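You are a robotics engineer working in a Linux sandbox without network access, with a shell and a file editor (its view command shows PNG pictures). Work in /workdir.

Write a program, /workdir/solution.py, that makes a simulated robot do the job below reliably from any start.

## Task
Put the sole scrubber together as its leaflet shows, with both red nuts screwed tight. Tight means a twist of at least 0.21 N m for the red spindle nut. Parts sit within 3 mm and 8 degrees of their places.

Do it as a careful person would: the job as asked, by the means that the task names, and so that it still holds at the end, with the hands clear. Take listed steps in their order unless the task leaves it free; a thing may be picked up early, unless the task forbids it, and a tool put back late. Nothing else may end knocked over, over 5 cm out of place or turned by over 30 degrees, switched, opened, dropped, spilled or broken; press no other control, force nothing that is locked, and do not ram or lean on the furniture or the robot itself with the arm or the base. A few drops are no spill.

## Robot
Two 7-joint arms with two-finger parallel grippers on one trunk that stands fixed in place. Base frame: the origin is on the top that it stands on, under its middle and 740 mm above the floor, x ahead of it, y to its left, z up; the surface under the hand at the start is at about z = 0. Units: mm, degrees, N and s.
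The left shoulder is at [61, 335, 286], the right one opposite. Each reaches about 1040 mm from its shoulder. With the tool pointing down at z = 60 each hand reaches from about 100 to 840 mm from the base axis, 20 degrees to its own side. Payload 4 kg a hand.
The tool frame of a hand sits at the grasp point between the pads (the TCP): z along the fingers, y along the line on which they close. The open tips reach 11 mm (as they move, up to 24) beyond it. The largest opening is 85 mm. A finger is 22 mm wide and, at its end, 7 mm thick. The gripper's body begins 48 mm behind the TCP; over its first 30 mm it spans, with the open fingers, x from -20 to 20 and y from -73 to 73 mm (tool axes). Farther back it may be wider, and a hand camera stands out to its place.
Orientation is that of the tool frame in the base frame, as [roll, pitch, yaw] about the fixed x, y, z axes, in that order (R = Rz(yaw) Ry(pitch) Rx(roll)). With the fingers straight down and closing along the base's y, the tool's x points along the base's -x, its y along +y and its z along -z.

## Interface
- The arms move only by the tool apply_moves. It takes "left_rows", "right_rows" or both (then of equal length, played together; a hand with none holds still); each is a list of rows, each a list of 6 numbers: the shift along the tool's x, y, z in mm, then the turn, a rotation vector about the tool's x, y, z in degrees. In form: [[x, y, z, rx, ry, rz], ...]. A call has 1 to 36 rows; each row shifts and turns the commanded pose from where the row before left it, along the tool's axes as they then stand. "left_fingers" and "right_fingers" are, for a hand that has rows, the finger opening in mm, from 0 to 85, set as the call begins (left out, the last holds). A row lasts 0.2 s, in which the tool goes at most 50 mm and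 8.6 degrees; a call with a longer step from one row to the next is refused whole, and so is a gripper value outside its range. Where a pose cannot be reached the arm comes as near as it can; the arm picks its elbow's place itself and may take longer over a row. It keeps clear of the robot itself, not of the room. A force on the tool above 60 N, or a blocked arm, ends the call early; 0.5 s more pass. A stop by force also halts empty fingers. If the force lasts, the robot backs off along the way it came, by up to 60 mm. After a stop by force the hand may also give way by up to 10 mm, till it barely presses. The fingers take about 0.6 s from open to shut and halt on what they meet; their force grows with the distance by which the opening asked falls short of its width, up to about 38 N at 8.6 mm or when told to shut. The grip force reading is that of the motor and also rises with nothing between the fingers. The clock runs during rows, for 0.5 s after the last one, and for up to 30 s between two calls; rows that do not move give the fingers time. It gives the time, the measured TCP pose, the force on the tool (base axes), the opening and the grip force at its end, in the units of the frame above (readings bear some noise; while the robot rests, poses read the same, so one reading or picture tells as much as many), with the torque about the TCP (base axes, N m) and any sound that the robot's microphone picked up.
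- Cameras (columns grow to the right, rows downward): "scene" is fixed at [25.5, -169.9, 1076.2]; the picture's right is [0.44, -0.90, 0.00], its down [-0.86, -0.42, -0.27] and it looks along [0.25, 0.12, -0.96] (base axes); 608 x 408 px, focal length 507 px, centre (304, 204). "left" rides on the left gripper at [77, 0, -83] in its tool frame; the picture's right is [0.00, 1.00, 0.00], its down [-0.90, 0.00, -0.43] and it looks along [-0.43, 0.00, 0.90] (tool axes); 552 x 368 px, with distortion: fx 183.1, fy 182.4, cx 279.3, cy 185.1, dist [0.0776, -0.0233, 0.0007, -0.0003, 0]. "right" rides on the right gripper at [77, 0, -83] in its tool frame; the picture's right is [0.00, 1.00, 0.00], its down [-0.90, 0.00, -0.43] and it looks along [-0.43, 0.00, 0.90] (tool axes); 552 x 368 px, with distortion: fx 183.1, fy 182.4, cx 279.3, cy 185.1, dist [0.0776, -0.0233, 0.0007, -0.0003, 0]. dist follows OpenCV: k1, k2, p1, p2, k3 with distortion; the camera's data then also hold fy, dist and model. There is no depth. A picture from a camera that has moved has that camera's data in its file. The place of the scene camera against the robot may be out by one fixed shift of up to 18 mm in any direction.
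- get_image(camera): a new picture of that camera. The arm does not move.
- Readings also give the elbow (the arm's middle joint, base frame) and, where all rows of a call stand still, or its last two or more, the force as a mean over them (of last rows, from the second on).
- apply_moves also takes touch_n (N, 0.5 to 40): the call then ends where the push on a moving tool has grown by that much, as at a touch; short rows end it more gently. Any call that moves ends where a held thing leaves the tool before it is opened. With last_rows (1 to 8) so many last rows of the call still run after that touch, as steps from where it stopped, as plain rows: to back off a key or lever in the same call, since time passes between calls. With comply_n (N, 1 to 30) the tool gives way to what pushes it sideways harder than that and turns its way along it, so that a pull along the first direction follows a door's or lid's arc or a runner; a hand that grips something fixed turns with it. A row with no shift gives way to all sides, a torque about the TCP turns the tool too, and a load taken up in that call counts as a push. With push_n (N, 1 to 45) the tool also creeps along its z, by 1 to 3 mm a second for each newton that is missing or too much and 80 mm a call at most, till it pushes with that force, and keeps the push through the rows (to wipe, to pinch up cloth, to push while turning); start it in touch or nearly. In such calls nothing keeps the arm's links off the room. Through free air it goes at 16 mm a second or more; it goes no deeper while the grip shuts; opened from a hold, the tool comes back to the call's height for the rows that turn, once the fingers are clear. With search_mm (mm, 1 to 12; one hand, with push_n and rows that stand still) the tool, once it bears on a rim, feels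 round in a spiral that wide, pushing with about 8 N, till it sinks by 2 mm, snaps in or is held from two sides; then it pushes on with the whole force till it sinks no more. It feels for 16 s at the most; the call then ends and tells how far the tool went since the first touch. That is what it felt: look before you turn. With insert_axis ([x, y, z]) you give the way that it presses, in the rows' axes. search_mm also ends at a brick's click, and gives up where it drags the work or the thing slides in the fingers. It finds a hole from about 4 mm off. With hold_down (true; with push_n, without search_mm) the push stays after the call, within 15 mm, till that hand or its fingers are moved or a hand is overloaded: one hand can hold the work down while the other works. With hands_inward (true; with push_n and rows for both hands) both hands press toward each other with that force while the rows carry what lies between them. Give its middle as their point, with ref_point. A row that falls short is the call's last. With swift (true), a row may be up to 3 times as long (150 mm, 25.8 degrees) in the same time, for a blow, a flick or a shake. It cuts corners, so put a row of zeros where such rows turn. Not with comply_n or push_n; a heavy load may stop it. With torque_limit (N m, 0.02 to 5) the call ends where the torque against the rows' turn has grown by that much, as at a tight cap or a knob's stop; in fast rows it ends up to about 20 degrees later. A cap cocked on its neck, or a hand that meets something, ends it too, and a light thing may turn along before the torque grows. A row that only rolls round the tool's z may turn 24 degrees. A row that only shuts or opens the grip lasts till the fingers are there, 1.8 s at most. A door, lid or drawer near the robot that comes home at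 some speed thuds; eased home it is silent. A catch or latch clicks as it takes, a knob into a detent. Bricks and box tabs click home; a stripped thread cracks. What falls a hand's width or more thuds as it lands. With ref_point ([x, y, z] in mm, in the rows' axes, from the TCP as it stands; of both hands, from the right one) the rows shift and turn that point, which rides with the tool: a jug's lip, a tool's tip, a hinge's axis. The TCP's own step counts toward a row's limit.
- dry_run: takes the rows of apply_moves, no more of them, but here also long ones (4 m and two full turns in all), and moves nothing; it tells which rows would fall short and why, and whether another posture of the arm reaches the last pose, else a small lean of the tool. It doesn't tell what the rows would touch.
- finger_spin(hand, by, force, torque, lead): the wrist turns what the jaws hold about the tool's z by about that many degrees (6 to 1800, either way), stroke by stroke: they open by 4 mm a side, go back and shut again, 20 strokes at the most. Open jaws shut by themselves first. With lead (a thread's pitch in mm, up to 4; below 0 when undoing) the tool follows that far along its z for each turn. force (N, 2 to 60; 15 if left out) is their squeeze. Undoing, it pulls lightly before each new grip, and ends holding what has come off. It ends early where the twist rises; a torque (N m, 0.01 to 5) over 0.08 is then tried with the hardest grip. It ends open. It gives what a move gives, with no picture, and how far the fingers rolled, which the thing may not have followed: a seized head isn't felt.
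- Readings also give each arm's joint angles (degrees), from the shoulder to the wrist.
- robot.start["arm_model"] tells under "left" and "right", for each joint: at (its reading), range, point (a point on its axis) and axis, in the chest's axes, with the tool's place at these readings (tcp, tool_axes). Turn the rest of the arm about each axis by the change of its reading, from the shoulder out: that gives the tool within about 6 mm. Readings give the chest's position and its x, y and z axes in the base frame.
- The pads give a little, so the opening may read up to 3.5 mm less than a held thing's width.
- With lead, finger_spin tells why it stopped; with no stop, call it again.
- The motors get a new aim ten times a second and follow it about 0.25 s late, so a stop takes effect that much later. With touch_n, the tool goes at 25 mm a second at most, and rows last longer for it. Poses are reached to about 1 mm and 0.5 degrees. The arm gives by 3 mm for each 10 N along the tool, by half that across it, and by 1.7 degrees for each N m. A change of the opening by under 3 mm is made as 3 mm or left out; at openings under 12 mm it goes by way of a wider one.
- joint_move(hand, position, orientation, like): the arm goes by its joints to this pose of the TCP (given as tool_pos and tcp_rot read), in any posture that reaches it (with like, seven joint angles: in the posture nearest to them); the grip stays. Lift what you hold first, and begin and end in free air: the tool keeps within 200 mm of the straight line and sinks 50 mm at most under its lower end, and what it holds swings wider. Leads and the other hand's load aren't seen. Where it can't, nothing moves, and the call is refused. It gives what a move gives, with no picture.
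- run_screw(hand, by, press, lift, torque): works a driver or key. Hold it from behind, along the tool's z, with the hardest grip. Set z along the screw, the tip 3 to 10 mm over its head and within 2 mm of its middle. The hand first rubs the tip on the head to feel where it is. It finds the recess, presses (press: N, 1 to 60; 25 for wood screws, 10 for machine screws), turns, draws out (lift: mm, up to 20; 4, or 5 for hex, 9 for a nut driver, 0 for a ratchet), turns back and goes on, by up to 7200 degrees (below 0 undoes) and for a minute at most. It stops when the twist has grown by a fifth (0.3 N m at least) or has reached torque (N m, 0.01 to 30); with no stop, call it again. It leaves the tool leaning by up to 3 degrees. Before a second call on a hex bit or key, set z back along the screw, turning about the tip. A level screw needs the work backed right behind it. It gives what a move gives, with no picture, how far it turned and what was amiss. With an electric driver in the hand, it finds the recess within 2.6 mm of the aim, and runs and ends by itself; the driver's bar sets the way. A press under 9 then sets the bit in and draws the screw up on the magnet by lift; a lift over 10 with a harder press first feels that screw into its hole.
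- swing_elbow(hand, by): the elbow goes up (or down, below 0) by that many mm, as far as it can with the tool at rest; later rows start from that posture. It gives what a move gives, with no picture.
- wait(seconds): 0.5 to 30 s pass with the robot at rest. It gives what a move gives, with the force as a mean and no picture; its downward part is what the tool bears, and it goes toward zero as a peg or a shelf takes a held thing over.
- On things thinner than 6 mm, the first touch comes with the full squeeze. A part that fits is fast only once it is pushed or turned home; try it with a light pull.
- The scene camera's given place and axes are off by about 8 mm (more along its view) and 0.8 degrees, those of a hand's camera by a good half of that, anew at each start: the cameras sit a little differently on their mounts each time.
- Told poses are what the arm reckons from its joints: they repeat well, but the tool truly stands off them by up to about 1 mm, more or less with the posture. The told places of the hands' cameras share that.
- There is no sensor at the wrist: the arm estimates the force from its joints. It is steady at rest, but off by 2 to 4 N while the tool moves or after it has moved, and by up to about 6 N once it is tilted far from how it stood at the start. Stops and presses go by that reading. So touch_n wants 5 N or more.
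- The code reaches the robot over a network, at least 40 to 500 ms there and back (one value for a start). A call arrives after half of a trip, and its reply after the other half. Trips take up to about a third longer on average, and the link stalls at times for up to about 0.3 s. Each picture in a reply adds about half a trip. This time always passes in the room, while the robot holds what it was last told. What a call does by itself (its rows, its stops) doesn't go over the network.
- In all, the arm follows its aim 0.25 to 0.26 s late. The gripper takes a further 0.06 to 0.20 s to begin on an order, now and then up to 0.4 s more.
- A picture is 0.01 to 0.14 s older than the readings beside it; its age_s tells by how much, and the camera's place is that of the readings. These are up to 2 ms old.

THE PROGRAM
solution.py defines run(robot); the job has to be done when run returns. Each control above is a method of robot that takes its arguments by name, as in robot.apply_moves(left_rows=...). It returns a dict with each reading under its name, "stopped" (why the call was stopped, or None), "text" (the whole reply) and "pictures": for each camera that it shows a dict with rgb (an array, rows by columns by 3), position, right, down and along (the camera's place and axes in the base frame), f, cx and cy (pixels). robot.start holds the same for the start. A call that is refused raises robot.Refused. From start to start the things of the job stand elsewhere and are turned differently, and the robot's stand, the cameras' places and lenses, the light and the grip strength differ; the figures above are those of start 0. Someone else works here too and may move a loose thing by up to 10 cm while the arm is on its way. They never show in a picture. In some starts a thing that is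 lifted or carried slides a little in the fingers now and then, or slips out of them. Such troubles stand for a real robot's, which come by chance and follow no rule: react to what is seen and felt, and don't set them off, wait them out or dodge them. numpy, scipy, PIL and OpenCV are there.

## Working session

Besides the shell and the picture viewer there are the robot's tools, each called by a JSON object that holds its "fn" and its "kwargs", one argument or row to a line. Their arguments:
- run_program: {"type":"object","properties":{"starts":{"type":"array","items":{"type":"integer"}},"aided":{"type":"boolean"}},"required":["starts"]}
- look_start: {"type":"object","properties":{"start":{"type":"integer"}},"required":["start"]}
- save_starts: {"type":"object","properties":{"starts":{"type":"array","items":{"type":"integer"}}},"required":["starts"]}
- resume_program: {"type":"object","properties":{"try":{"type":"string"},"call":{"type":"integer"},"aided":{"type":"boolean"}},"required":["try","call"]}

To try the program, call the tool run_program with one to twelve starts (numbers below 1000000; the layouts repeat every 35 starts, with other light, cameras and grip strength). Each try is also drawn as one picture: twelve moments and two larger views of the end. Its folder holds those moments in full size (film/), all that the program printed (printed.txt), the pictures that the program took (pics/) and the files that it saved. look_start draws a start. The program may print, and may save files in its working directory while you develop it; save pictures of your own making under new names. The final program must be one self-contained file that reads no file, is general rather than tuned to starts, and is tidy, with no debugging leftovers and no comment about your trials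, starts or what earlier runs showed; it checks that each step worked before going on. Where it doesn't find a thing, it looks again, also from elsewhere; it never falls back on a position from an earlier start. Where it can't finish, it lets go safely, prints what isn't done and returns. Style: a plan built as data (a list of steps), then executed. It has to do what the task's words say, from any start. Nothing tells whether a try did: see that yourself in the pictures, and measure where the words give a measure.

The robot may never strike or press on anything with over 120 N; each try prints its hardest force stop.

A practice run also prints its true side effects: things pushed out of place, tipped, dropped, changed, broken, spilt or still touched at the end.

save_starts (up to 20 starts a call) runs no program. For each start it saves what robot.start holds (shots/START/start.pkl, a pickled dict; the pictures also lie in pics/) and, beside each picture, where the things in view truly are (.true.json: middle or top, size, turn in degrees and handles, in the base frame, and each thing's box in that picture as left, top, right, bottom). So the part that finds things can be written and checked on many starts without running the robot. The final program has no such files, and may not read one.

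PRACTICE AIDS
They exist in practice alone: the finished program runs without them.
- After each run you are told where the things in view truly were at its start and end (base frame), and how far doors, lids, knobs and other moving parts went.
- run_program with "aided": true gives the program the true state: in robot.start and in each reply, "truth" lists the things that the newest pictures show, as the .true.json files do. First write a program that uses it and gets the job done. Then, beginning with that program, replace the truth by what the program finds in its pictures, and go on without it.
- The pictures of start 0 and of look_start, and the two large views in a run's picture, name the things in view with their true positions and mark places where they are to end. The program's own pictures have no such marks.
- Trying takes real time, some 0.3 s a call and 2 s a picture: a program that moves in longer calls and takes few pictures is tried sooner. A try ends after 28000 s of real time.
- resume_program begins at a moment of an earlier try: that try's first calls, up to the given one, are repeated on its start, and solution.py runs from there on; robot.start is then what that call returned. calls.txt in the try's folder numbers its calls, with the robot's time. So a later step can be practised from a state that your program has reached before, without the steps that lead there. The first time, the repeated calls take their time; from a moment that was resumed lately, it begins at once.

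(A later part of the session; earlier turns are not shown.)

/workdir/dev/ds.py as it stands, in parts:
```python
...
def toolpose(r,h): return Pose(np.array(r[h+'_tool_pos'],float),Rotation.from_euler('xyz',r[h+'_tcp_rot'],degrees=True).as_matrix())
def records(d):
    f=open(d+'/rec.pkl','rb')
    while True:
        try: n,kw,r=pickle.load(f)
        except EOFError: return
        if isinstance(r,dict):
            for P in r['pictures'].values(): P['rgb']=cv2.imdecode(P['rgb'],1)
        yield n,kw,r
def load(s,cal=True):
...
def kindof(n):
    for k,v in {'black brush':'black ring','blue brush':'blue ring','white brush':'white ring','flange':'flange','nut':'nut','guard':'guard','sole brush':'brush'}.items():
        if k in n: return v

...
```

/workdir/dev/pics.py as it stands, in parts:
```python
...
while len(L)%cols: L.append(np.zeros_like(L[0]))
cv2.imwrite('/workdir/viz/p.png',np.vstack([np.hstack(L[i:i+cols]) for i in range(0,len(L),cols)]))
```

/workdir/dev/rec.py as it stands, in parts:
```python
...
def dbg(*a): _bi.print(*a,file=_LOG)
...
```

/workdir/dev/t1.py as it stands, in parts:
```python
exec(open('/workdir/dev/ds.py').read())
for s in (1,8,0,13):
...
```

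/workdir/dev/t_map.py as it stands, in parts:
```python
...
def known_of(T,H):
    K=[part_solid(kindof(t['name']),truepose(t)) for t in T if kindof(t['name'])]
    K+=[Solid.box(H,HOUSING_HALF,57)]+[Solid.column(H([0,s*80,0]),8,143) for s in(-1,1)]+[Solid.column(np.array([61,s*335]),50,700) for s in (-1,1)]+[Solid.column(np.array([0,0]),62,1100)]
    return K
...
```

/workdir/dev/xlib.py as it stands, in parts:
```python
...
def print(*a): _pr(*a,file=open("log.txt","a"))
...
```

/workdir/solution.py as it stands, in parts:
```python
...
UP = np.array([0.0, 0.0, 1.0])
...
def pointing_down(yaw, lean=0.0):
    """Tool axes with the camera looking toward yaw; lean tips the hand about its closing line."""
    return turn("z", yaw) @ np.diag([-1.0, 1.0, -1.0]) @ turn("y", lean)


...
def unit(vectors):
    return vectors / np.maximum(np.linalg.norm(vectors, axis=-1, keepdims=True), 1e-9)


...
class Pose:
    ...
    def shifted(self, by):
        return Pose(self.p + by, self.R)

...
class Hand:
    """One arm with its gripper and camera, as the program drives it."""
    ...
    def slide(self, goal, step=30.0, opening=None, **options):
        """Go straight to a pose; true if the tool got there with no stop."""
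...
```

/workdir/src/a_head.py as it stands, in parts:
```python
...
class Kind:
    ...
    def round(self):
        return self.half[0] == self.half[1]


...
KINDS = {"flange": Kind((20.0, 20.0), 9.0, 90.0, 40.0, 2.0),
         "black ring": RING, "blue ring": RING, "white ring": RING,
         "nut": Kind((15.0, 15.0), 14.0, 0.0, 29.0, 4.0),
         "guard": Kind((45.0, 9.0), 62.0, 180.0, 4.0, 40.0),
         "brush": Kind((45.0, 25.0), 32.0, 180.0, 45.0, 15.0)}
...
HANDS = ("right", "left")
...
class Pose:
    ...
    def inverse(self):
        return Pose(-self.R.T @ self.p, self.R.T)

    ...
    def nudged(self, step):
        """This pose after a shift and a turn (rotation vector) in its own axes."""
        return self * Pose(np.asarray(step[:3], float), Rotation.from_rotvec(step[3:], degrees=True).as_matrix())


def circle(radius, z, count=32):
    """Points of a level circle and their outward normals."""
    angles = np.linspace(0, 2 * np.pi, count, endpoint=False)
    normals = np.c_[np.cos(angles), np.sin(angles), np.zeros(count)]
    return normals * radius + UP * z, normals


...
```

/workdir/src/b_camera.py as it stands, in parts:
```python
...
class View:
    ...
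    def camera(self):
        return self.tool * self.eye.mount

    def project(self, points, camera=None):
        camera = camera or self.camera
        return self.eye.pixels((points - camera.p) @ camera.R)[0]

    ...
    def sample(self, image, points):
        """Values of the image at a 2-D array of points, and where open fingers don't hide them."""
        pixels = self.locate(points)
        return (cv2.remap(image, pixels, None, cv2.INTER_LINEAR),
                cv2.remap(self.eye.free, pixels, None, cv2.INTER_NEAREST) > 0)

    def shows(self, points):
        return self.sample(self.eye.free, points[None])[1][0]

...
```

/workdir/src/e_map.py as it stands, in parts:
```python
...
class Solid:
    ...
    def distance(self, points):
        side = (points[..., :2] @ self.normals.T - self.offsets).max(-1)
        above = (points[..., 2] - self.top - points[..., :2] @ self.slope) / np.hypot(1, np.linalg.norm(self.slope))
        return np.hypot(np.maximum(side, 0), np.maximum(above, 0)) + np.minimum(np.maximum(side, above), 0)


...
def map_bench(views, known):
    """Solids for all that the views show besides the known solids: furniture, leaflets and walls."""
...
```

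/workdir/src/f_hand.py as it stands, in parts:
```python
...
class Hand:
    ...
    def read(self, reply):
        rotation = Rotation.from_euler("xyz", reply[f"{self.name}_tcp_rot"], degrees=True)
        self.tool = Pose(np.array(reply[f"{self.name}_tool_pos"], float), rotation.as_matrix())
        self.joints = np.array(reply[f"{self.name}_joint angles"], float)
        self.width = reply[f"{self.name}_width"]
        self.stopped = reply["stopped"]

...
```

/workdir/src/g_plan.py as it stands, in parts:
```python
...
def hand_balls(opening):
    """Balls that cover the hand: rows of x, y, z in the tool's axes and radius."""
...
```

```bash
cd /workdir && cat > dev/t2.py <<'EOF'
exec(open('/workdir/dev/ds.py').read())
st,eyes,views,T,H=load(1)
c=np.array([411,341,0.]); ims=[]
V=sorted([v for v in views if v.shows(np.array([[386,385,120.]])).all()],key=lambda v:np.linalg.norm(v.camera.p-[386,385,120]))[:6]
for v in V:
    k=5; q=v.project(np.array([[390,385,110.]]))[0].round().astype(int); x0,y0=np.clip(q[0]-45,0,552-90),np.clip(q[1]-45,0,368-90)
    im=cv2.resize(v.rgb[y0:y0+90,x0:x0+90,::-1],None,fx=k,fy=k,interpolation=cv2.INTER_CUBIC)
    px=lambda P:np.round((v.project(P)-[x0,y0]+0.5)*k-0.5).astype(np.int32)
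    cv2.polylines(im,[px(circle(27.5,122)[0]+c)],True,(0,0,255))
    for y in range(360,421,10): cv2.circle(im,tuple(map(int,px(np.array([[386,y,124.]]))[0])),2,(0,255,0),-1)
    cv2.putText(im,str(v.camera.p.round()),(3,14),0,.5,(0,255,255)); ims.append(im)
cv2.imwrite('viz/p.png',np.vstack([np.hstack(ims[:3]),np.hstack(ims[3:6])]))
EOF
python dev/t2.py
```

```text
(no output)
```

View /workdir/viz/p.png

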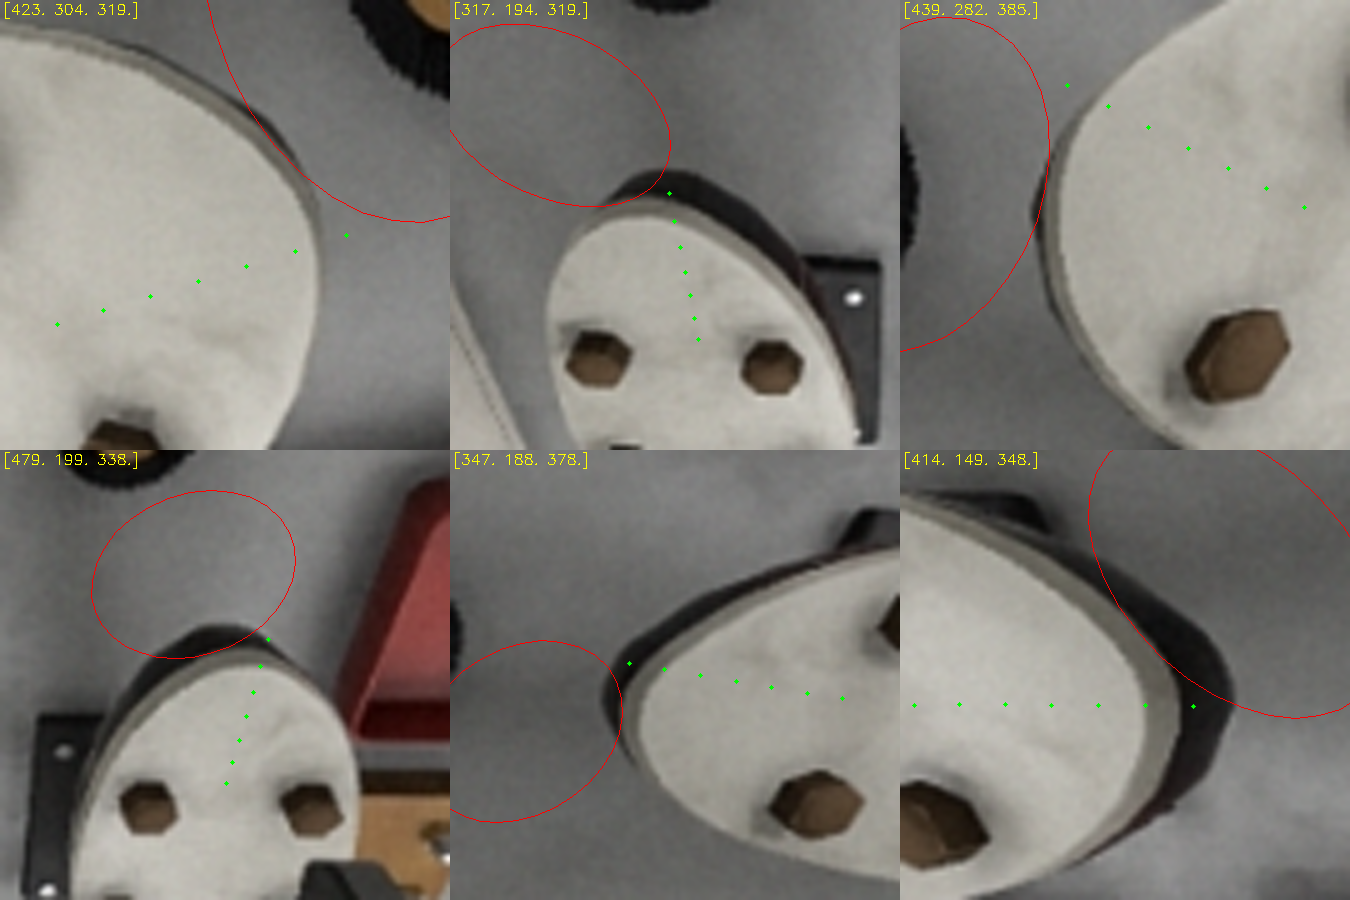

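```bash
cd /workdir && for s in 0 1 8 19; do stat -c '%w %y' runs/014_start$s/log.txt; done; python dev/calls.py 014_start19 182 196 white | cut -c1-330; python dev/calls.py 014_start0 269 300 | cut -c1-200
```

```text
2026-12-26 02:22:23.277359225 +0000 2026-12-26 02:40:47.641405806 +0000
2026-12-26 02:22:23.261359225 +0000 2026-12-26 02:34:41.333390355 +0000
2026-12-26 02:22:23.425359232 +0000 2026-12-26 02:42:38.913410499 +0000
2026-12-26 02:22:23.429359232 +0000 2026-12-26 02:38:16.617399436 +0000
182 t=421.5 joint l   p [ 122.6 -193.9  173.5] r [-180.   -0.  -83.] w 66.3 g 0.2 F [ 1.2 -0.5  0.1] q [82. 36. -2. 81.  2. 63. -1.]  [('white brush ring', [428.0, -200.0, 110.0], -1.0, 0), ('white brush ring', [123.0, -194.0, 9.0], -44.0, 0)]
183 image left [('white brush ring', [428.0, -200.0, 110.0], -1.0, 0), ('white brush ring', [123.0, -194.0, 9.0], -44.0, 0)]
184 t=427.1 apply l 4 {'touch_n': 12, 'left_fingers': 71.0} p [ 123.3 -194.3   73.1] r [-180.    0.  -83.] w 71.3 g 0.0 F [-0.2  0.7  0.2]   [('white brush ring', [428.0, -200.0, 110.0], -1.0, 0), ('white brush ring', [123.0, -194.0, 9.0], -44.0, 0)]
185 image left [('white brush ring', [428.0, -200.0, 110.0], -1.0, 0), ('white brush ring', [123.0, -194.0, 9.0], -44.0, 0)]
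186 t=430.8 apply l 11 {'touch_n': 8} p [ 122.6 -195.9   23.2] r [-180.    0.  -83.] w 71.6 g 0.0 F [ 1.4  0.  -2. ]   [('white brush ring', [428.0, -200.0, 110.0], -1.0, 0), ('white brush ring', [123.0, -194.0, 9.0], -44.0, 0)]
187 t=432.5 apply l 1 {'left_fingers': 0.0} p [ 122.7 -196.4   24.3] r [-180.    0.  -83.] w 54.8 g 38.7 F [1.7 1.  1.5]   [('white brush ring', [428.0, -200.0, 110.0], -1.0, 0), ('white brush ring', [122.0, -195.0, 9.0], -44.0, 0)]
188 image left [('white brush ring', [428.0, -200.0, 110.0], -1.0, 0), ('white brush ring', [122.0, -195.0, 9.0], -44.0, 0)]
189 t=434.5 apply l 5  p [ 122.4 -196.3  145.2] r [-180.    0.  -83.] w 54.8 g 38.6 F [ 0.8  1.3 -1.3]   [('white brush ring', [428.0, -200.0, 110.0], -1.0, 0), ('white brush ring', [122.0, -195.0, 130.0], -44.0, 0)]
190 t=435.6 apply l 1  p [ 123.8 -194.8  172.6] r [180.   0. -83.] w 54.8 g 38.8 F [ 2.  -0.2 -0.7]   [('white brush ring', [428.0, -200.0, 110.0], -1.0, 0), ('white brush ring', [123.0, -194.0, 157.0], -45.0, 1)]
191 t=436.9 joint l   p [ 121.8 -196.   173.1] r [180.   0. -83.] w 54.8 g 38.9 F [ 1.2 -0.1 -1. ] q [81. 36. -3. 80.  2. 63. -1.]  [('white brush ring', [428.0, -200.0, 110.0], -1.0, 0), ('white brush ring', [121.0, -195.0, 158.0], -45.0, 1)]
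192 t=437.9 apply l 5 {'touch_n': 10} p [ 121.9 -196.5  164.6] r [180.   0. -83.] w 54.8 g 38.7 F [ 0.8  0.6 -0.5]   [('white brush ring', [428.0, -200.0, 110.0], -1.0, 0), ('white brush ring', [121.0, -195.0, 149.0], -45.0, 1)]
193 t=438.8 apply l 36 {'touch_n': 6} p [ 122.  -196.5  164.6] r [180.   0. -83.] w 54.8 g 39.2 F [ 0.8  0.6 -0.4]   [('white brush ring', [428.0, -200.0, 110.0], -1.0, 0), ('white brush ring', [121.0, -195.0, 149.0], -45.0, 1)]
194 t=440.1 apply l 1 {'left_fingers': 66.0} p [ 122.2 -196.5  164.5] r [180.   0. -83.] w 66.3 g 0.1 F [ 0.5  0.1 -1. ]   [('white brush ring', [428.0, -200.0, 110.0], -1.0, 0), ('white brush ring', [122.0, -195.0, 9.0], -48.0, 0)]
195 t=440.9 apply l 1  p [ 122.3 -196.2  173.5] r [180.  -0. -83.] w 66.3 g 0.0 F [ 0.3 -1.  -2.2]   [('white brush ring', [428.0, -200.0, 110.0], -1.0, 0), ('white brush ring', [122.0, -195.0, 9.0], -48.0, 0)]
196 t=447.7 joint l   p [ 122.7 -196.   173.1] r [180.   0. 166.] w 66.3 g 0.1 F [ 0.6  0.7 -1. ] q [ 83.  36.  -0.  80.   0.  63. 110.]  [('white brush ring', [428.0, -200.0, 110.0], -1.0, 0), ('white brush ring', [122.0, -195.0, 9.0], -48.0, 0)]
269 image left []
270 joint_move left REFUSED [ 449.1  330.2 1026.3] [  0. -10.   0.  40.   0.  50.  90.]
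271 t=601.9 joint l   p [630.6  41.3 635.5] r [-130.   16. -127.] w 14.8 g 0.0 F [-0.7  2.8  0.3] q [ 28.  15.  -2.  50.   6.  63. 105.]  
272 t=604.6 joint l   p [ 450.6  329.6 1025.1] r [-80.   0. -90.] w 14.8 g 0.2 F [-4.3  5.7 -1.1] q [  3. -10.   1.  40.   2.  50.  90.]  
273 t=605.9 joint r   p [ 316.  -326.  1081.4] r [70.  0. 90.] w 51.3 g 0.1 F [-1.   7.   0.9] q [ -1. -20.  -0.  41.  -1.  50.  91.]  
274 t=609.9 joint r   p [ 524.  -307.5  215.1] r [180. -10.  29.] w 51.3 g 0.0 F [-1.3 -0.1 -0.2] q [ -1.  20.  -0. 100.  -6.  51.  34.]  
275 image right []
276 t=615.1 apply r 4 {'touch_n': 12, 'right_fingers': 20.0} p [ 524.5 -308.3  115.8] r [180. -10.  28.] w 20.0 g 0.0 F [-1.4 -0.1 -2.1]   
277 image right []
278 t=618.6 apply r 11 {'touch_n': 8} p [ 524.1 -308.6   65.5] r [-180.  -10.   29.] w 20.0 g 0.0 F [-0.7  0.4 -1.5]   
279 t=619.9 apply r 1 {'right_fingers': 0.0} p [ 524.1 -308.6   65.5] r [-180.  -10.   29.] w 4.1 g 34.1 F [-0.7  0.6 -1.5]   
280 image right []
281 t=621.9 apply r 5  p [ 524.  -308.   215.7] r [-180.  -10.   29.] w 4.1 g 34.3 F [ 0.   0.5 -1.1]   
282 t=627.8 joint r   p [429.1 115.2 246.1] r [-180.  -10. -179.] w 4.1 g 33.7 F [-0.8 -0.3 -2.6] q [ 47.  46.   1.  49.  -8.  92. 135.]  
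283 image right []
284 t=633.4 apply r 4 {'touch_n': 12} p [428.8 115.2 127.4] r [-180.  -10. -179.] w 4.1 g 34.0 F [-0.9  0.4 -1.8]   
285 t=636.1 apply r 15 {'touch_n': 5} p [429.4 115.8 122.2] r [ 180.  -10. -179.] w 4.1 g 34.1 F [-0.2 -0.2 -2. ]  stopped in row 10 (right hand): the force on the tool changed by as mu 
286 t=637.0 apply r 1  p [428.4 115.4 125.2] r [ 180.  -10. -179.] w 4.1 g 33.9 F [ 0.  -2.3 -3.2]   
287 t=639.0 apply r 12 {'touch_n': 5} p [428.4 115.5 122.4] r [ 180.  -10. -179.] w 4.1 g 33.9 F [-1.1 -1.  -1.6]  stopped in row 7 (right hand): the force on the tool changed by as muc 
288 t=639.8 apply r 1  p [430.2 115.4 125.8] r [ 180.  -10. -179.] w 4.1 g 34.0 F [-1.   0.2 -1.1]   
289 t=642.0 apply r 12 {'touch_n': 5} p [429.7 115.8 122.5] r [ 180.  -10. -179.] w 4.1 g 34.1 F [-1.1 -1.2  0.1]  stopped in row 7 (right hand): the force on the tool changed by as muc 
290 t=642.8 apply r 1  p [429.5 113.8 125.4] r [ 180.  -10. -179.] w 4.1 g 34.1 F [-0.6 -1.  -2.3]   
291 t=645.0 apply r 12 {'touch_n': 5} p [429.9 114.2 122.6] r [ 180.  -10. -179.] w 4.1 g 33.8 F [-1.5 -1.3 -1.6]  stopped in row 8 (right hand): the force on the tool changed by as muc 
292 t=645.9 apply r 1  p [428.6 116.2 125.2] r [ 180.  -10. -179.] w 4.1 g 34.4 F [-0.6 -0.8 -3. ]   
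293 t=647.9 apply r 13 {'touch_n': 5} p [429.7 116.7 122.4] r [ 180.  -10. -179.] w 4.1 g 33.9 F [-0.3 -1.1 -1.3]  stopped in row 7 (right hand): the force on the tool changed by as muc 
294 t=648.8 apply r 1  p [428.5 114.2 125.2] r [ 180.  -10. -179.] w 4.1 g 33.7 F [ 0.3 -0.3 -2.8]   
295 t=650.8 apply r 12 {'touch_n': 5} p [428.9 114.5 122.4] r [ 180.  -10. -179.] w 4.1 g 34.7 F [ 0.4  0.6 -1.1]  stopped in row 7 (right hand): the force on the tool changed by as muc 
296 t=651.7 apply r 1  p [430.5 114.  125.5] r [ 180.  -10. -179.] w 4.1 g 33.6 F [ 0.4 -0.4 -3.5]   
297 t=653.6 apply r 12 {'touch_n': 5} p [430.7 114.4 122.2] r [ 180.  -10. -179.] w 4.1 g 34.3 F [ 0.  -0.6 -0.5]  stopped in row 6 (right hand): the force on the tool changed by as muc 
298 t=654.5 apply r 1  p [430.2 116.9 125.7] r [ 180.  -10. -179.] w 4.1 g 33.9 F [-0.4  0.9 -1.5]   
299 t=656.4 apply r 12 {'touch_n': 5} p [430.8 116.4 122.3] r [ 180.  -10. -179.] w 4.1 g 33.8 F [-2.2 -0.8 -0.6]  stopped in row 6 (right hand): the force on the tool changed by as muc 
300 t=657.2 apply r 1  p [428.5 116.5 125.2] r [ 180.  -10. -179.] w 4.1 g 33.8 F [-1.2 -0.6 -3.4]   
```

```bash
cd /workdir && cat > dev/t3.py <<'EOF'
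exec(open('/workdir/dev/ds.py').read())
d=sys.argv[1]; a,b=int(sys.argv[2]),int(sys.argv[3]); aim={}; E=[]
for i,(n,kw,r) in enumerate(records('/workdir/runs/'+d)):
    if not isinstance(r,dict): continue
    if n=='joint_move':
        h=kw['hand']; aim[h]=Pose(np.array(kw['position']),Rotation.from_euler('xyz',kw['orientation'],degrees=True).as_matrix())
    elif n=='apply_moves':
        h='left' if 'left_rows' in kw else 'right'
        if aim.get(h) is None: continue
        for row in kw[h+'_rows']: aim[h]=aim[h].nudged(row)
    else: continue
    T=toolpose(r,h)
    if r['stopped']: aim[h]=None; continue
    e=np.r_[T.p-aim[h].p,Rotation.from_matrix(T.R@aim[h].R.T).as_rotvec(degrees=True)]
    if np.abs(e).max()<4: E.append((n=='joint_move',*e))
    if a<=i<=b: print(i,n[:5],h[0],len(kw.get(h+'_rows',[])),kw.get('touch_n',''),kw.get(h+'_fingers',''),aim[h].p,e)
E=np.array(E)
for k in (0,1): print(k,E[E[:,0]==k,1:].mean(0),E[E[:,0]==k,1:].std(0))
EOF
python dev/t3.py 014_start19 60 120; python dev/t3.py 014_start0 0 0;  python dev/t3.py 014_start8 0 0; python dev/t3.py 014_start1 0 0
```

```text
61 apply l 4 12 56.0 [126.98 -54.63  74.6 ] [-0.08  0.43 -0.4  -0.1  -0.02 -0.08]
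63 apply l 11 8  [126.55 -55.15  24.6 ] [ 0.55  0.65  0.5  -0.19 -0.05 -0.08]
64 apply l 1  0.0 [126.55 -55.15  24.6 ] [ 0.55  0.55  0.8  -0.19 -0.05 -0.08]
66 apply l 5   [126.55 -55.15 174.6 ] [ 0.15  0.25  1.1  -0.19 -0.05 -0.08]
67 joint l 0   [ 429.27 -200.43  204.6 ] [-0.17  0.53 -0.6  -0.15 -0.16  0.02]
69 apply l 2 20  [ 429.27 -200.43  172.6 ] [-0.37  0.13 -0.3  -0.15 -0.16  0.02]
70 apply l 36 6  [ 429.27 -200.43   99.6 ] [ 0.13  0.33  0.8  -0.15 -0.16  0.02]
71 apply l 1  51.0 [ 429.27 -200.43   99.6 ] [ 0.13  0.33  0.7  -0.15 -0.16  0.02]
72 apply l 4   [ 429.27 -200.43  204.6 ] [-0.07  0.13  0.8  -0.06 -0.13  0.02]
74 joint l 0   [259.28  28.52 174.6 ] [-0.38  0.48 -0.4   0.15 -0.26  0.01]
76 apply l 4 12 56.0 [260.14  28.1   74.6 ] [-0.54  0.1  -0.3   0.24 -0.21  0.01]
78 apply l 11 8  [259.91  27.51  24.6 ] [ 0.09  0.19 -0.3   0.24 -0.21  0.01]
79 apply l 1  0.0 [259.91  27.51  24.6 ] [-0.01  0.29  0.6   0.24 -0.21  0.01]
81 apply l 5   [259.91  27.51 174.6 ] [-0.11  1.19  1.    0.19 -0.12  0.01]
82 joint l 0   [429.74 -40.23 204.6 ] [ 0.36  0.33 -0.3   0.17  0.23  0.18]
84 apply l 2 20  [429.74 -40.23 172.6 ] [-0.24 -0.17 -0.5   0.17  0.23  0.28]
85 apply l 36 6  [429.74 -40.23  99.6 ] [-0.14 -0.07  0.7   0.18  0.13  0.28]
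86 apply l 1  51.0 [429.74 -40.23  99.6 ] [-0.14 -0.07  0.9   0.08  0.11  0.28]
87 apply l 4   [429.74 -40.23 204.6 ] [-0.04 -0.07  1.3   0.08  0.11  0.28]
89 joint l 0   [ 448.84  330.   1026.34] [-0.24  0.1   0.06 -0.   -0.1  -0.1 ]
90 joint r 0   [105.16 131.51 188.43] [-0.16  0.09  0.07  0.27 -0.16  0.09]
92 apply r 4 12 61.0 [103.25 132.03  88.43] [-0.05  0.17 -0.33 -0.24 -0.15  0.27]
94 apply r 11 8  [103.48 132.22  38.43] [-0.38 -0.42 -1.03  0.19 -0.05  0.44]
95 apply r 1  0.0 [103.48 132.22  38.43] [-0.28  0.08  0.87  0.05  0.19  0.01]
97 apply r 5   [103.48 132.22 188.43] [ 0.42 -0.22  0.07  0.1  -0.02 -0.06]
98 joint r 0   [ 428.42 -120.87  218.43] [-0.12 -0.43  0.27 -0.1   0.1  -0.04]
100 apply r 4 12  [ 428.42 -120.87  100.43] [-0.62 -0.03 -0.33 -0.2   0.1   0.08]
105 joint r 0   [ 532.59 -474.95  173.1 ] [ 0.11 -0.85 -0.3   0.15  0.17  0.23]
107 apply r 4 12 71.0 [ 534.01 -474.21   73.1 ] [ 0.29 -0.19  0.3   0.05  0.19  0.23]
109 apply r 11 8  [ 533.63 -474.84   23.1 ] [ 0.67 -0.56  1.    0.05  0.19  0.23]
110 apply r 1  0.0 [ 533.63 -474.84   23.1 ] [ 0.67 -0.46  0.8   0.15  0.17  0.23]
112 apply r 5   [ 533.63 -474.84  173.1 ] [-0.43 -0.26  1.1   0.05  0.19  0.23]
113 joint r 0   [ 427.3  -200.12  203.1 ] [ 0.1  -0.08  0.1   0.12 -0.08  0.06]
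115 apply r 2 20  [ 427.3  -200.12  171.1 ] [ 0.2   0.12 -0.4   0.12 -0.08 -0.04]
116 apply r 36 6  [ 427.3  -200.12   98.1 ] [ 0.2  -0.28  1.5   0.13 -0.18 -0.04]
117 apply r 1  66.0 [ 427.3  -200.12   98.1 ] [-0.2  -0.38  1.1   0.13 -0.18 -0.04]
118 apply r 4   [ 427.3  -200.12  203.1 ] [-0.4  -0.28  1.7   0.12 -0.08 -0.04]
120 joint r 0   [262.22 129.32 173.1 ] [-0.12  0.48 -0.2  -0.22 -0.02  0.18]
0 [-0.11 -0.02  0.38  0.03  0.01  0.01] [0.31 0.37 0.59 0.14 0.13 0.15]
1 [-0.07  0.02 -0.01  0.01  0.02 -0.04] [0.33 0.29 0.31 0.13 0.14 0.14]
0 [0.18 0.07 0.31 0.   0.01 0.03] [0.32 0.35 0.8  0.13 0.1  0.15]
1 [ 0.12  0.06  0.01  0.01  0.01 -0.  ] [0.4  0.3  0.39 0.13 0.13 0.15]
0 [-0.07  0.12  0.18 -0.02  0.04 -0.03] [0.37 0.36 0.63 0.12 0.14 0.14]
1 [-0.07  0.03 -0.03  0.    0.   -0.  ] [0.36 0.31 0.31 0.13 0.14 0.16]
0 [ 0.02  0.02  0.24  0.02 -0.06  0.02] [0.33 0.41 0.76 0.12 0.11 0.14]
1 [-0.03 -0.03 -0.05  0.01 -0.01 -0.01] [0.36 0.35 0.33 0.13 0.15 0.14]
```

```bash
cd /workdir && cat > dev/slides.py <<'EOF'
exec(open('/workdir/dev/ds.py').read())
def recs(d):
    f=open(d+'/rec.pkl','rb')
    while True:
        try: yield pickle.load(f)
        except EOFError: return
for d in sys.argv[1:]:
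    print('#####',d); held={}; last={}; known={}
    for i,(n,kw,r) in enumerate(recs('/workdir/runs/'+d)):
        if not isinstance(r,dict) or 'left_tool_pos' not in r: continue
        T=[t for t in r.get('truth',[]) if kindof(t['name'])]
        for h in HANDS:
            P=toolpose(r,h); w=r[h+'_width']; g=r[h+'_grasp_force']
            if g>10 and w>2 and n!='finger_spin':
                c=[t for t in T if np.linalg.norm(P.p-t['centre'])<60 and abs(KINDS[kindof(t['name'])].width-w)<4]
                if not c: continue
                t=min(c,key=lambda t:np.linalg.norm(P.p-t['centre'])); q=P.inverse()(np.array(t['centre']))
                if h not in held: held[h]=(q,i,t['name'])
                elif np.linalg.norm(q-held[h][0])>2.2 and t['name']==held[h][2]:
                    print(i,n,h,t['name'],'slid',q-held[h][0],'since',held[h][1],'tilt',t['tilt'],'z',P.p[2],(r['stopped'] or '')[:60]); held[h]=(q,i,t['name'])
            else:
                if h in held and 'left the tool' in (r['stopped'] or ''): print(i,n,h,held[h][2],'LOST at',P.p,'picked',held[h][1],[(t['centre'],t['tilt']) for t in T if t['name']==held[h][2]])
                held.pop(h,None)
EOF
python dev/slides.py 014_start0 014_start1 014_start8 014_start19
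```

```text
##### 014_start0
##### 014_start1
179 apply_moves left black brush ring slid [-2.06 -0.59 -1.06] since 177 tilt 45 z 175.9 
182 joint_move left black brush ring slid [-1.86  1.53  1.77] since 179 tilt 45 z 565.2 
##### 014_start8
82 joint_move left flange slid [ 0.15 -0.18  3.9 ] since 79 tilt 0 z 204.7 
191 apply_moves left blue brush ring slid [-3.   -0.41  2.84] since 189 tilt 0 z 176.1 
229 joint_move left blue brush ring slid [-0.43 -0.16  2.74] since 191 tilt 2 z 175.5 
309 apply_moves right flange LOST at [  89.6 -485.5  169.5] picked 307 [([378.0, -90.0, 61.0], 0), ([378.0, -250.0, 61.0], 0), ([378.0, -250.0, 124.0], 0), ([88.0, -495.0, 5.0], 0)]
378 apply_moves right splash guard LOST at [ 307.1 -431.6  169.3] picked 376 [([424.0, 76.0, 31.0], 0), ([364.0, -440.0, 7.0], 99)]
##### 014_start19
```

```bash
cd /workdir && cat > dev/t4.py <<'EOF'
exec(open('/workdir/dev/ds.py').read())
s=8
st,eyes,views,T,H=load(s)
exec(open('dev/t_map.py').read().split("if __name__")[0].split('\n',1)[1])
K=known_of(T,H); pts=sweep_heights(views, np.arange(60, 840, 4.), np.arange(-680, 680, 4.))
sweep_heights=lambda *a: pts
sol=map_bench(views,K)
k=2.2; im=np.zeros((int(420*k),int(520*k),3),np.uint8)
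px=lambda p:np.round(np.c_[(520-p[:,1]),(660-p[:,0])]*k).astype(np.int32)
G=np.stack(np.broadcast_arrays(660-np.arange(im.shape[0])[:,None]/k,520-np.arange(im.shape[1])[None]/k,124.),-1)
v=min(views,key=lambda v:np.linalg.norm(v.camera.p[:2]-[380,260]))
im=v.sample(v.rgb[...,::-1].copy(),G)[0]
for p in pts[pts[:,2]>15]: cv2.circle(im,tuple(map(int,px(p[None])[0])),2,cv2.applyColorMap(np.uint8([[p[2]*255/280]]),cv2.COLORMAP_TURBO)[0,0].tolist(),-1)
for x in sol: cv2.polylines(im,[px(x.corners)],True,(255,255,255)); print(x.middle,x.top,x.slope)
tool=Pose(np.array([416.4,260.1,39.1]),Rotation.from_euler('xyz',[180,10,-32],degrees=True).as_matrix())
B=hand_balls(71); P=tool(B[:,:3])
for p,r in zip(P,B[:,3]):
    d=[x.distance(p[None])[0]-r for x in sol]
    if min(d)<25: print(p,r,np.argmin(d),min(d)); cv2.circle(im,tuple(map(int,px(p[None])[0])),int(r*k),(0,0,255),1)
cv2.imwrite('viz/p.png',im)
EOF
python dev/t4.py
```

```text
[194.15 345.54   0.  ] 38.0 [0. 0.]
[ 215.56 -581.78    0.  ] 62.0 [0. 0.]
[335.16 338.74   0.  ] 140.0 [0. 0.]
[582.3  292.56   0.  ] -760.3363550263606 [1.57 0.07]
[573.98 484.55   0.  ] -570.7402240138052 [ 1.26 -0.03]
[ 572.26 -189.5     0.  ] -756.0285940907344 [ 1.59 -0.  ]
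[1700.    0.    0.] 3000.0 [0. 0.]
[    0. -1643.     0.] 3000.0 [0. 0.]
[387.63 232.09  28.09] 3.5 2 12.86055239820206
[393.89 228.18  26.79] 3.5 2 20.213405605227734
[390.41 226.82  42.92] 6.5 2 14.706803356580366
[398.76 221.6   41.19] 6.5 2 24.510607632614665
[388.82 215.43  69.51] 14.0 2 11.521287453070471
[397.17 210.21  67.78] 14.0 2 21.36775438216341
[395.76 220.52  58.8 ] 11.0 2 17.853002128627395
[397.47 211.79  93.26] 21.0 2 13.812142689860565
[405.07 214.12 122.81] 22.0 2 18.129245289066063
[429.36 252.   125.76] 40.0 2 10.974337403765333
[494.26 211.45 116.33] 26.0 3 21.29483916512013
[435.54 248.14 167.13] 46.0 2 17.94973961413593
```

View /workdir/viz/p.png

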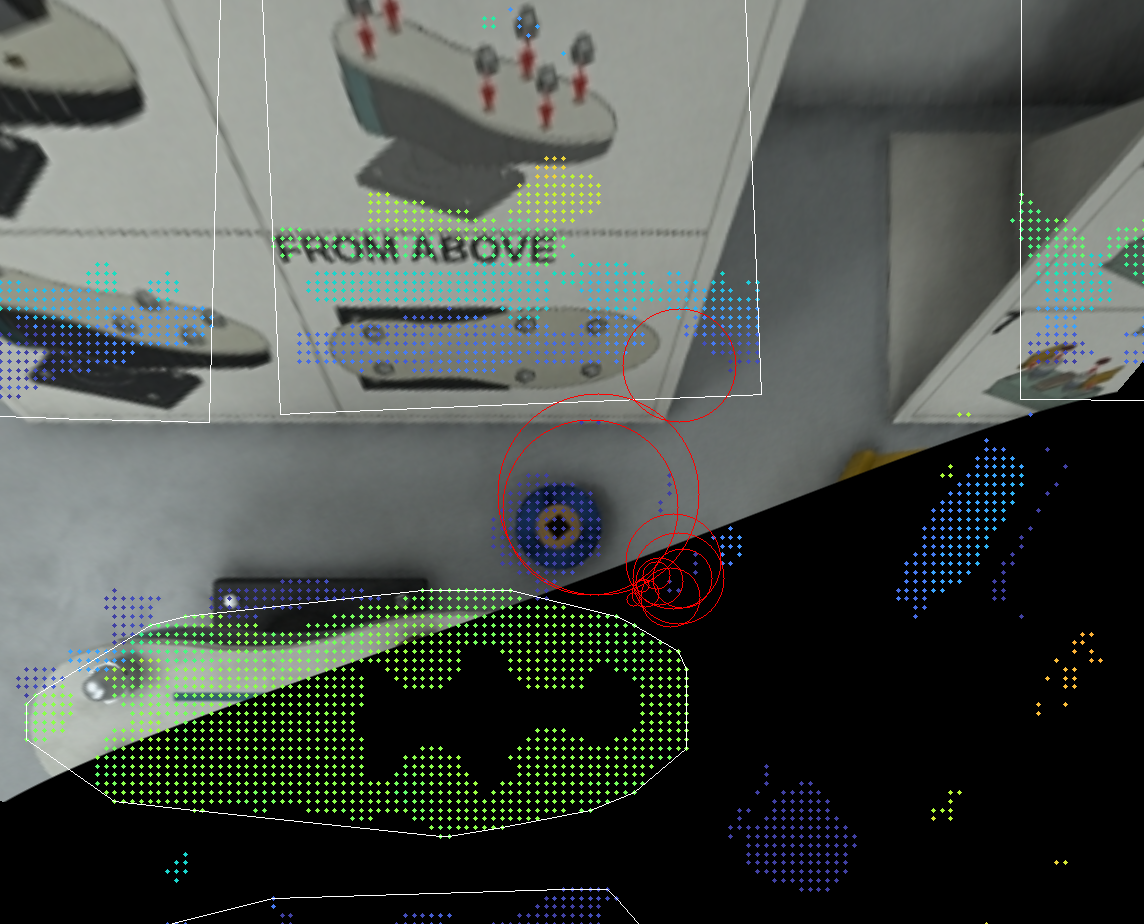

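```bash
cd /workdir && cat > dev/e10.py <<'EOF'
def run(robot):
    h=Hand(robot,'left'); h.aim=h.tool
    def rd(tag):
        r=robot.wait(seconds=1.0); F=np.array(r['left_force']); T=np.array(r['left_ft_torque']); dbg(tag,h.tool.p,F,T); return F,T
    F0,T0=rd('start'); P0=h.tool
    h.slide(P0.shifted(UP*-41),step=5); F0,T0=rd('low')
    for dz in (2,4,6):
        h.slide(P0.shifted(UP*(-36-dz)-0),step=1)
    h.slide(P0.shifted(UP*-20),step=5); F0,T0=rd('free')
    h.slide(P0.shifted(UP*-40),step=2); F,T=rd('pressed'); F,T=F-F0,T-T0
    r=np.cross(F,T)/(F@F)*1000; dbg('line through',h.tool.p+r,'dir',unit(F),'tool frame',h.tool.R.T@r,h.tool.R.T@unit(F))
    h.slide(P0.shifted(UP*150))
    r=robot.dry_run(left_rows=[[0,0,30,0,0,0]]*3); dbg({k:v for k,v in r.items() if k!='pictures'})
    r=robot.dry_run(left_rows=[[0,0,30,0,0,0],[300,0,0,0,0,0],[300,0,0,0,0,0],[300,0,0,0,0,0]]); dbg({k:v for k,v in r.items() if k!='pictures'})
    r=robot.dry_run(left_rows=[[0,0,-100,0,0,0]]+[[50,-30,0,0,0,0]]*8); dbg({k:v for k,v in r.items() if k!='pictures'})
    # probe the sole's outline with shut fingers
    R=pointing_down(150)
    h.slide(Pose(np.array([380,215,190.]),R),opening=0)
    for x,y in [(380,215),(292,215),(370,215),(360,212),(345,206),(345,200),(380,235),(386,235),(392,260),(396,260),(392,300)]:
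        h.slide(Pose(np.array([x,y,160.]),pointing_down(180)))
        ok=h.slide(Pose(np.array([x,y,110.]),pointing_down(180)),step=3,touch_n=6)
        dbg((x,y),'tip z',h.tool.p[2]-24.5,h.tool.p,'free' if ok else 'touch')
        h.slide(Pose(np.array([x,y,185.]),pointing_down(180)))
EOF
cat src/[a-g]_*.py dev/e10.py dev/rec.py > solution.py
```

```text
(no output)
```

{"fn": "resume_program", "kwargs": {
  "try": "runs/014_start8",
  "call": 165,
  "aided": true
}}

```text
start 8: the program ran to its end; ended at 499 s after 48 calls; force stops 0; side effects: none; picture: runs/015_start8/film.png
truly, at the start (base frame, mm): black brush ring middle [281.0, 151.0, 9.0], turned -160.0 degrees; blue brush ring middle [417.0, 260.0, 9.0], turned -51.0 degrees; white brush ring middle [142.0, 73.0, 9.0], turned -106.0 degrees; flange middle [194.0, -247.0, 5.0], turned 165.0 degrees; flange middle [205.0, -173.0, 5.0], turned 116.0 degrees; splash guard middle [424.0, 76.0, 31.0], turned 61.0 degrees; black brush ring middle [423.0, -408.0, 9.0], turned -23.0 degrees; blue brush ring middle [183.0, -350.0, 9.0], turned -55.0 degrees; white brush ring middle [527.0, -447.0, 9.0], turned -40.0 degrees; flange middle [276.0, -324.0, 5.0], turned 137.0 degrees; flange middle [85.0, -484.0, 5.0], turned -160.0 degrees; splash guard middle [306.0, -432.0, 31.0], turned -7.0 degrees; flat sole brush middle [199.0, -57.0, 16.0], turned -26.0 degrees; red spindle nut middle [311.0, 53.0, 7.0], turned -170.0 degrees; scrubber leaflet middle [582.0, -170.0, 133.0], turned -90.0 degrees; worn stud middle [362.0, 270.0, 133.0], turned -90.0 degrees
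truly, at the end (base frame, mm): black brush ring middle [378.0, -250.0, 74.0], turned 179.0 degrees; blue brush ring middle [417.0, 260.0, 9.0], turned -51.0 degrees; white brush ring middle [142.0, 73.0, 9.0], turned -106.0 degrees; splash guard middle [424.0, 76.0, 31.0], turned 61.0 degrees; black brush ring middle [378.0, -90.0, 74.0], turned -1.0 degrees; blue brush ring middle [378.0, -250.0, 92.0], turned -89.0 degrees; white brush ring middle [527.0, -447.0, 9.0], turned -40.0 degrees; flange middle [276.0, -324.0, 5.0], turned 137.0 degrees; flange middle [85.0, -484.0, 5.0], turned -160.0 degrees; splash guard middle [306.0, -432.0, 31.0], turned -7.0 degrees; flat sole brush middle [379.0, -170.0, 66.0], turned 89.0 degrees; red spindle nut middle [311.0, 53.0, 7.0], turned -170.0 degrees; worn stud middle [364.0, 330.0, 133.0], turned -90.0 degrees; worn stud middle [362.0, 270.0, 133.0], turned -90.0 degrees; worn stud middle [310.0, 270.0, 133.0], turned -90.0 degrees; stud middle [302.0, 330.0, 136.0], turned -90.0 degrees
```

```bash
cd /workdir && cat runs/015_start8/log.txt
```

```text
start [417.6 259.8  74.6] [ 0.2 -0.8  1. ] [ 0.02 -0.09  0.03]
low [416.8 260.   39. ] [-3.1 -1.7 15.2] [ 0.33 -0.08 -0.03]
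free [418.8 259.9  43.5] [-0.5 -2.  -0.2] [ 0.27 -0.19 -0.17]
pressed [417.7 259.7  38.7] [-3.2 -0.7 13.9] [ 0.22  0.04 -0.06]
line through [402.78 257.74  36.02] dir [-0.19  0.09  0.98] tool frame [-10.99   9.52   4.71] [-0.38  0.02 -0.93]
{'stopped': None, 'text': 'every row is in reach', 'every row is in reach': '', 'truth': [{'name': 'black brush ring', 'centre': [378.0, -250.0, 74.0], 'size': [55.0, 55.0, 18.0], 'yaw': 179.0, 'tilt': 0, 'foot_top_z': [65.0, 83.0]}, {'name': 'blue brush ring', 'centre': [417.0, 260.0, 9.0], 'size': [55.0, 55.0, 18.0], 'yaw': -51.0, 'tilt': 0, 'foot_top_z': [0.0, 18.0]}, {'name': 'white brush ring', 'centre': [142.0, 73.0, 9.0], 'size': [55.0, 55.0, 18.0], 'yaw': -106.0, 'tilt': 0, 'foot_top_z': [0.0, 18.0]}, {'name': 'flange', 'centre': [378.0, -90.0, 61.0], 'size': [40.0, 40.0, 9.0], 'yaw': 179.0, 'tilt': 0, 'foot_top_z': [56.0, 65.0]}, {'name': 'flange', 'centre': [378.0, -250.0, 61.0], 'size': [40.0, 40.0, 9.0], 'yaw': 89.0, 'tilt': 0, 'foot_top_z': [56.0, 65.0]}, {'name': 'splash guard', 'centre': [424.0, 76.0, 31.0], 'size': [18.0, 90.0, 62.0], 'yaw': 61.0, 'tilt': 0, 'foot_top_z': [0.0, 62.0]}, {'name': 'black brush ring', 'centre': [378.0, -90.0, 74.0], 'size': [55.0, 55.0, 18.0], 'yaw': -1.0, 'tilt': 0, 'foot_top_z': [65.0, 83.0]}, {'name': 'blue brush ring', 'centre': [378.0, -250.0, 92.0], 'size': [55.0, 55.0, 18.0], 'yaw': -89.0, 'tilt': 0, 'foot_top_z': [83.0, 101.0]}, {'name': 'white brush ring', 'centre': [527.0, -447.0, 9.0], 'size': [55.0, 55.0, 18.0], 'yaw': -40.0, 'tilt': 0, 'foot_top_z': [0.0, 18.0]}, {'name': 'flange', 'centre': [276.0, -324.0, 5.0], 'size': [40.0, 40.0, 9.0], 'yaw': 137.0, 'tilt': 0, 'foot_top_z': [0.0, 9.0]}, {'name': 'flange', 'centre': [85.0, -484.0, 5.0], 'size': [40.0, 40.0, 9.0], 'yaw': -160.0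, 'tilt': 0, 'foot_top_z': [0.0, 9.0]}, {'name': 'splash guard', 'centre': [306.0, -432.0, 31.0], 'size': [18.0, 90.0, 62.0], 'yaw': -7.0, 'tilt': 0, 'foot_top_z': [0.0, 62.0]}, {'name': 'flat sole brush', 'centre': [379.0, -170.0, 66.0], 'size': [50.0, 90.0, 32.0], 'yaw': 89.0, 'tilt': 0, 'foot_top_z': [50.0, 82.0]}, {'name': 'red spindle nut', 'centre': [311.0, 53.0, 7.0], 'size': [30.0, 30.0, 14.0], 'yaw': -170.0, 'tilt': 0, 'foot_top_z': [0.0, 14.0]}, {'name': 'worn stud', 'centre': [362.0, 270.0, 133.0], 'size': [16.0, 18.0, 17.0], 'yaw': -90.0, 'tilt': 0, 'foot_top_z': [124.0, 141.0]}, {'name': 'worn stud', 'centre': [364.0, 330.0, 133.0], 'size': [16.0, 18.0, 17.0], 'yaw': -90.0, 'tilt': 0, 'foot_top_z': [124.0, 141.0]}]}
{'stopped': None, 'text': 'left hand would fall short: row 3, 4 (row 3: joint 4 at its end (1 is at the shoulder); short by 277.0 mm and 0.0 degrees; no clear posture reaches the last pose from here)', 'left hand would fall short': 'row 3, 4 (row 3: joint 4 at its end (1 is at the shoulder); short by 277.0 mm and 0.0 degrees; no clear posture reaches the last pose from here)', 'truth': [{'name': 'black brush ring', 'centre': [378.0, -250.0, 74.0], 'size': [55.0, 55.0, 18.0], 'yaw': 179.0, 'tilt': 0, 'foot_top_z': [65.0, 83.0]}, {'name': 'blue brush ring', 'centre': [417.0, 260.0, 9.0], 'size': [55.0, 55.0, 18.0], 'yaw': -51.0, 'tilt': 0, 'foot_top_z': [0.0, 18.0]}, {'name': 'white brush ring', 'centre': [142.0, 73.0, 9.0], 'size': [55.0, 55.0, 18.0], 'yaw': -106.0, 'tilt': 0, 'foot_top_z': [0.0, 18.0]}, {'name': 'flange', 'centre': [378.0, -90.0, 61.0], 'size': [40.0, 40.0, 9.0], 'yaw': 179.0, 'tilt': 0, 'foot_top_z': [56.0, 65.0]}, {'name': 'flange', 'centre': [378.0, -250.0, 61.0], 'size': [40.0, 40.0, 9.0], 'yaw': 89.0, 'tilt': 0, 'foot_top_z':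 [56.0, 65.0]}, {'name': 'splash guard', 'centre': [424.0, 76.0, 31.0], 'size': [18.0, 90.0, 62.0], 'yaw': 61.0, 'tilt': 0, 'foot_top_z': [0.0, 62.0]}, {'name': 'black brush ring', 'centre': [378.0, -90.0, 74.0], 'size': [55.0, 55.0, 18.0], 'yaw': -1.0, 'tilt': 0, 'foot_top_z': [65.0, 83.0]}, {'name': 'blue brush ring', 'centre': [378.0, -250.0, 92.0], 'size': [55.0, 55.0, 18.0], 'yaw': -89.0, 'tilt': 0, 'foot_top_z': [83.0, 101.0]}, {'name': 'white brush ring', 'centre': [527.0, -447.0, 9.0], 'size': [55.0, 55.0, 18.0], 'yaw': -40.0, 'tilt': 0, 'foot_top_z': [0.0, 18.0]}, {'name': 'flange', 'centre': [276.0, -324.0, 5.0], 'size': [40.0, 40.0, 9.0], 'yaw': 137.0, 'tilt': 0, 'foot_top_z': [0.0, 9.0]}, {'name': 'flange', 'centre': [85.0, -484.0, 5.0], 'size': [40.0, 40.0, 9.0], 'yaw': -160.0, 'tilt': 0, 'foot_top_z': [0.0, 9.0]}, {'name': 'splash guard', 'centre': [306.0, -432.0, 31.0], 'size': [18.0, 90.0, 62.0], 'yaw': -7.0, 'tilt': 0, 'foot_top_z': [0.0, 62.0]}, {'name': 'flat sole brush', 'centre': [379.0, -170.0, 66.0], 'size': [50.0, 90.0, 32.0], 'yaw': 89.0, 'tilt': 0, 'foot_top_z': [50.0, 82.0]}, {'name': 'red spindle nut', 'centre': [311.0, 53.0, 7.0], 'size': [30.0, 30.0, 14.0], 'yaw': -170.0, 'tilt': 0, 'foot_top_z': [0.0, 14.0]}, {'name': 'worn stud', 'centre': [362.0, 270.0, 133.0], 'size': [16.0, 18.0, 17.0], 'yaw': -90.0, 'tilt': 0, 'foot_top_z': [124.0, 141.0]}, {'name': 'worn stud', 'centre': [364.0, 330.0, 133.0], 'size': [16.0, 18.0, 17.0], 'yaw': -90.0, 'tilt': 0, 'foot_top_z': [124.0, 141.0]}]}
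{'stopped': None, 'text': 'left hand would fall short: row 6, 7, 8, 9 (row 6: joint 6 at its end (1 is at the shoulder); short by 48.0 mm and 0.0 degrees; no clear posture reaches the last pose from here)', 'left hand would fall short': 'row 6, 7, 8, 9 (row 6: joint 6 at its end (1 is at the shoulder); short by 48.0 mm and 0.0 degrees; no clear posture reaches the last pose from here)', 'truth': [{'name': 'black brush ring', 'centre': [378.0, -250.0, 74.0], 'size': [55.0, 55.0, 18.0], 'yaw': 179.0, 'tilt': 0, 'foot_top_z': [65.0, 83.0]}, {'name': 'blue brush ring', 'centre': [417.0, 260.0, 9.0], 'size': [55.0, 55.0, 18.0], 'yaw': -51.0, 'tilt': 0, 'foot_top_z': [0.0, 18.0]}, {'name': 'white brush ring', 'centre': [142.0, 73.0, 9.0], 'size': [55.0, 55.0, 18.0], 'yaw': -106.0, 'tilt': 0, 'foot_top_z': [0.0, 18.0]}, {'name': 'flange', 'centre': [378.0, -90.0, 61.0], 'size': [40.0, 40.0, 9.0], 'yaw': 179.0, 'tilt': 0, 'foot_top_z': [56.0, 65.0]}, {'name': 'flange', 'centre': [378.0, -250.0, 61.0], 'size': [40.0, 40.0, 9.0], 'yaw': 89.0, 'tilt': 0, 'foot_top_z': [56.0, 65.0]}, {'name': 'splash guard', 'centre': [424.0, 76.0, 31.0], 'size': [18.0, 90.0, 62.0], 'yaw': 61.0, 'tilt': 0, 'foot_top_z': [0.0, 62.0]}, {'name': 'black brush ring', 'centre': [378.0, -90.0, 74.0], 'size': [55.0, 55.0, 18.0], 'yaw': -1.0, 'tilt': 0, 'foot_top_z': [65.0, 83.0]}, {'name': 'blue brush ring', 'centre': [378.0, -250.0, 92.0], 'size': [55.0, 55.0, 18.0], 'yaw': -89.0, 'tilt': 0, 'foot_top_z': [83.0, 101.0]}, {'name': 'white brush ring', 'centre': [527.0, -447.0, 9.0], 'size': [55.0, 55.0, 18.0], 'yaw': -40.0, 'tilt': 0, 'foot_top_z': [0.0, 18.0]}, {'name': 'flange', 'centre': [276.0, -324.0, 5.0], 'size': [40.0, 40.0, 9.0], 'yaw': 137.0, 'tilt': 0, 'foot_top_z': [0.0, 9.0]}, {'name': 'flange',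 'centre': [85.0, -484.0, 5.0], 'size': [40.0, 40.0, 9.0], 'yaw': -160.0, 'tilt': 0, 'foot_top_z': [0.0, 9.0]}, {'name': 'splash guard', 'centre': [306.0, -432.0, 31.0], 'size': [18.0, 90.0, 62.0], 'yaw': -7.0, 'tilt': 0, 'foot_top_z': [0.0, 62.0]}, {'name': 'flat sole brush', 'centre': [379.0, -170.0, 66.0], 'size': [50.0, 90.0, 32.0], 'yaw': 89.0, 'tilt': 0, 'foot_top_z': [50.0, 82.0]}, {'name': 'red spindle nut', 'centre': [311.0, 53.0, 7.0], 'size': [30.0, 30.0, 14.0], 'yaw': -170.0, 'tilt': 0, 'foot_top_z': [0.0, 14.0]}, {'name': 'worn stud', 'centre': [362.0, 270.0, 133.0], 'size': [16.0, 18.0, 17.0], 'yaw': -90.0, 'tilt': 0, 'foot_top_z': [124.0, 141.0]}, {'name': 'worn stud', 'centre': [364.0, 330.0, 133.0], 'size': [16.0, 18.0, 17.0], 'yaw': -90.0, 'tilt': 0, 'foot_top_z': [124.0, 141.0]}]}
(380, 215) tip z 85.4 [380.  215.5 109.9] free
(292, 215) tip z 86.2 [292.2 215.4 110.7] free
(370, 215) tip z 91.2 [370.6 214.6 115.7] touch
(360, 212) tip z 129.3 [360.5 212.3 153.8] touch
(345, 206) tip z 123.6 [345.5 206.1 148.1] touch
(345, 200) tip z 90.8 [345.6 199.4 115.3] touch
(380, 235) tip z 129.4 [380.8 235.5 153.9] touch
(386, 235) tip z 85.6 [386.5 235.6 110.1] free
(392, 260) tip z 86.8 [392.7 260.  111.3] free
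(396, 260) tip z 86.8 [396.  260.4 111.3] free
(392, 300) tip z 129.5 [392.1 299.8 154. ] touch
```

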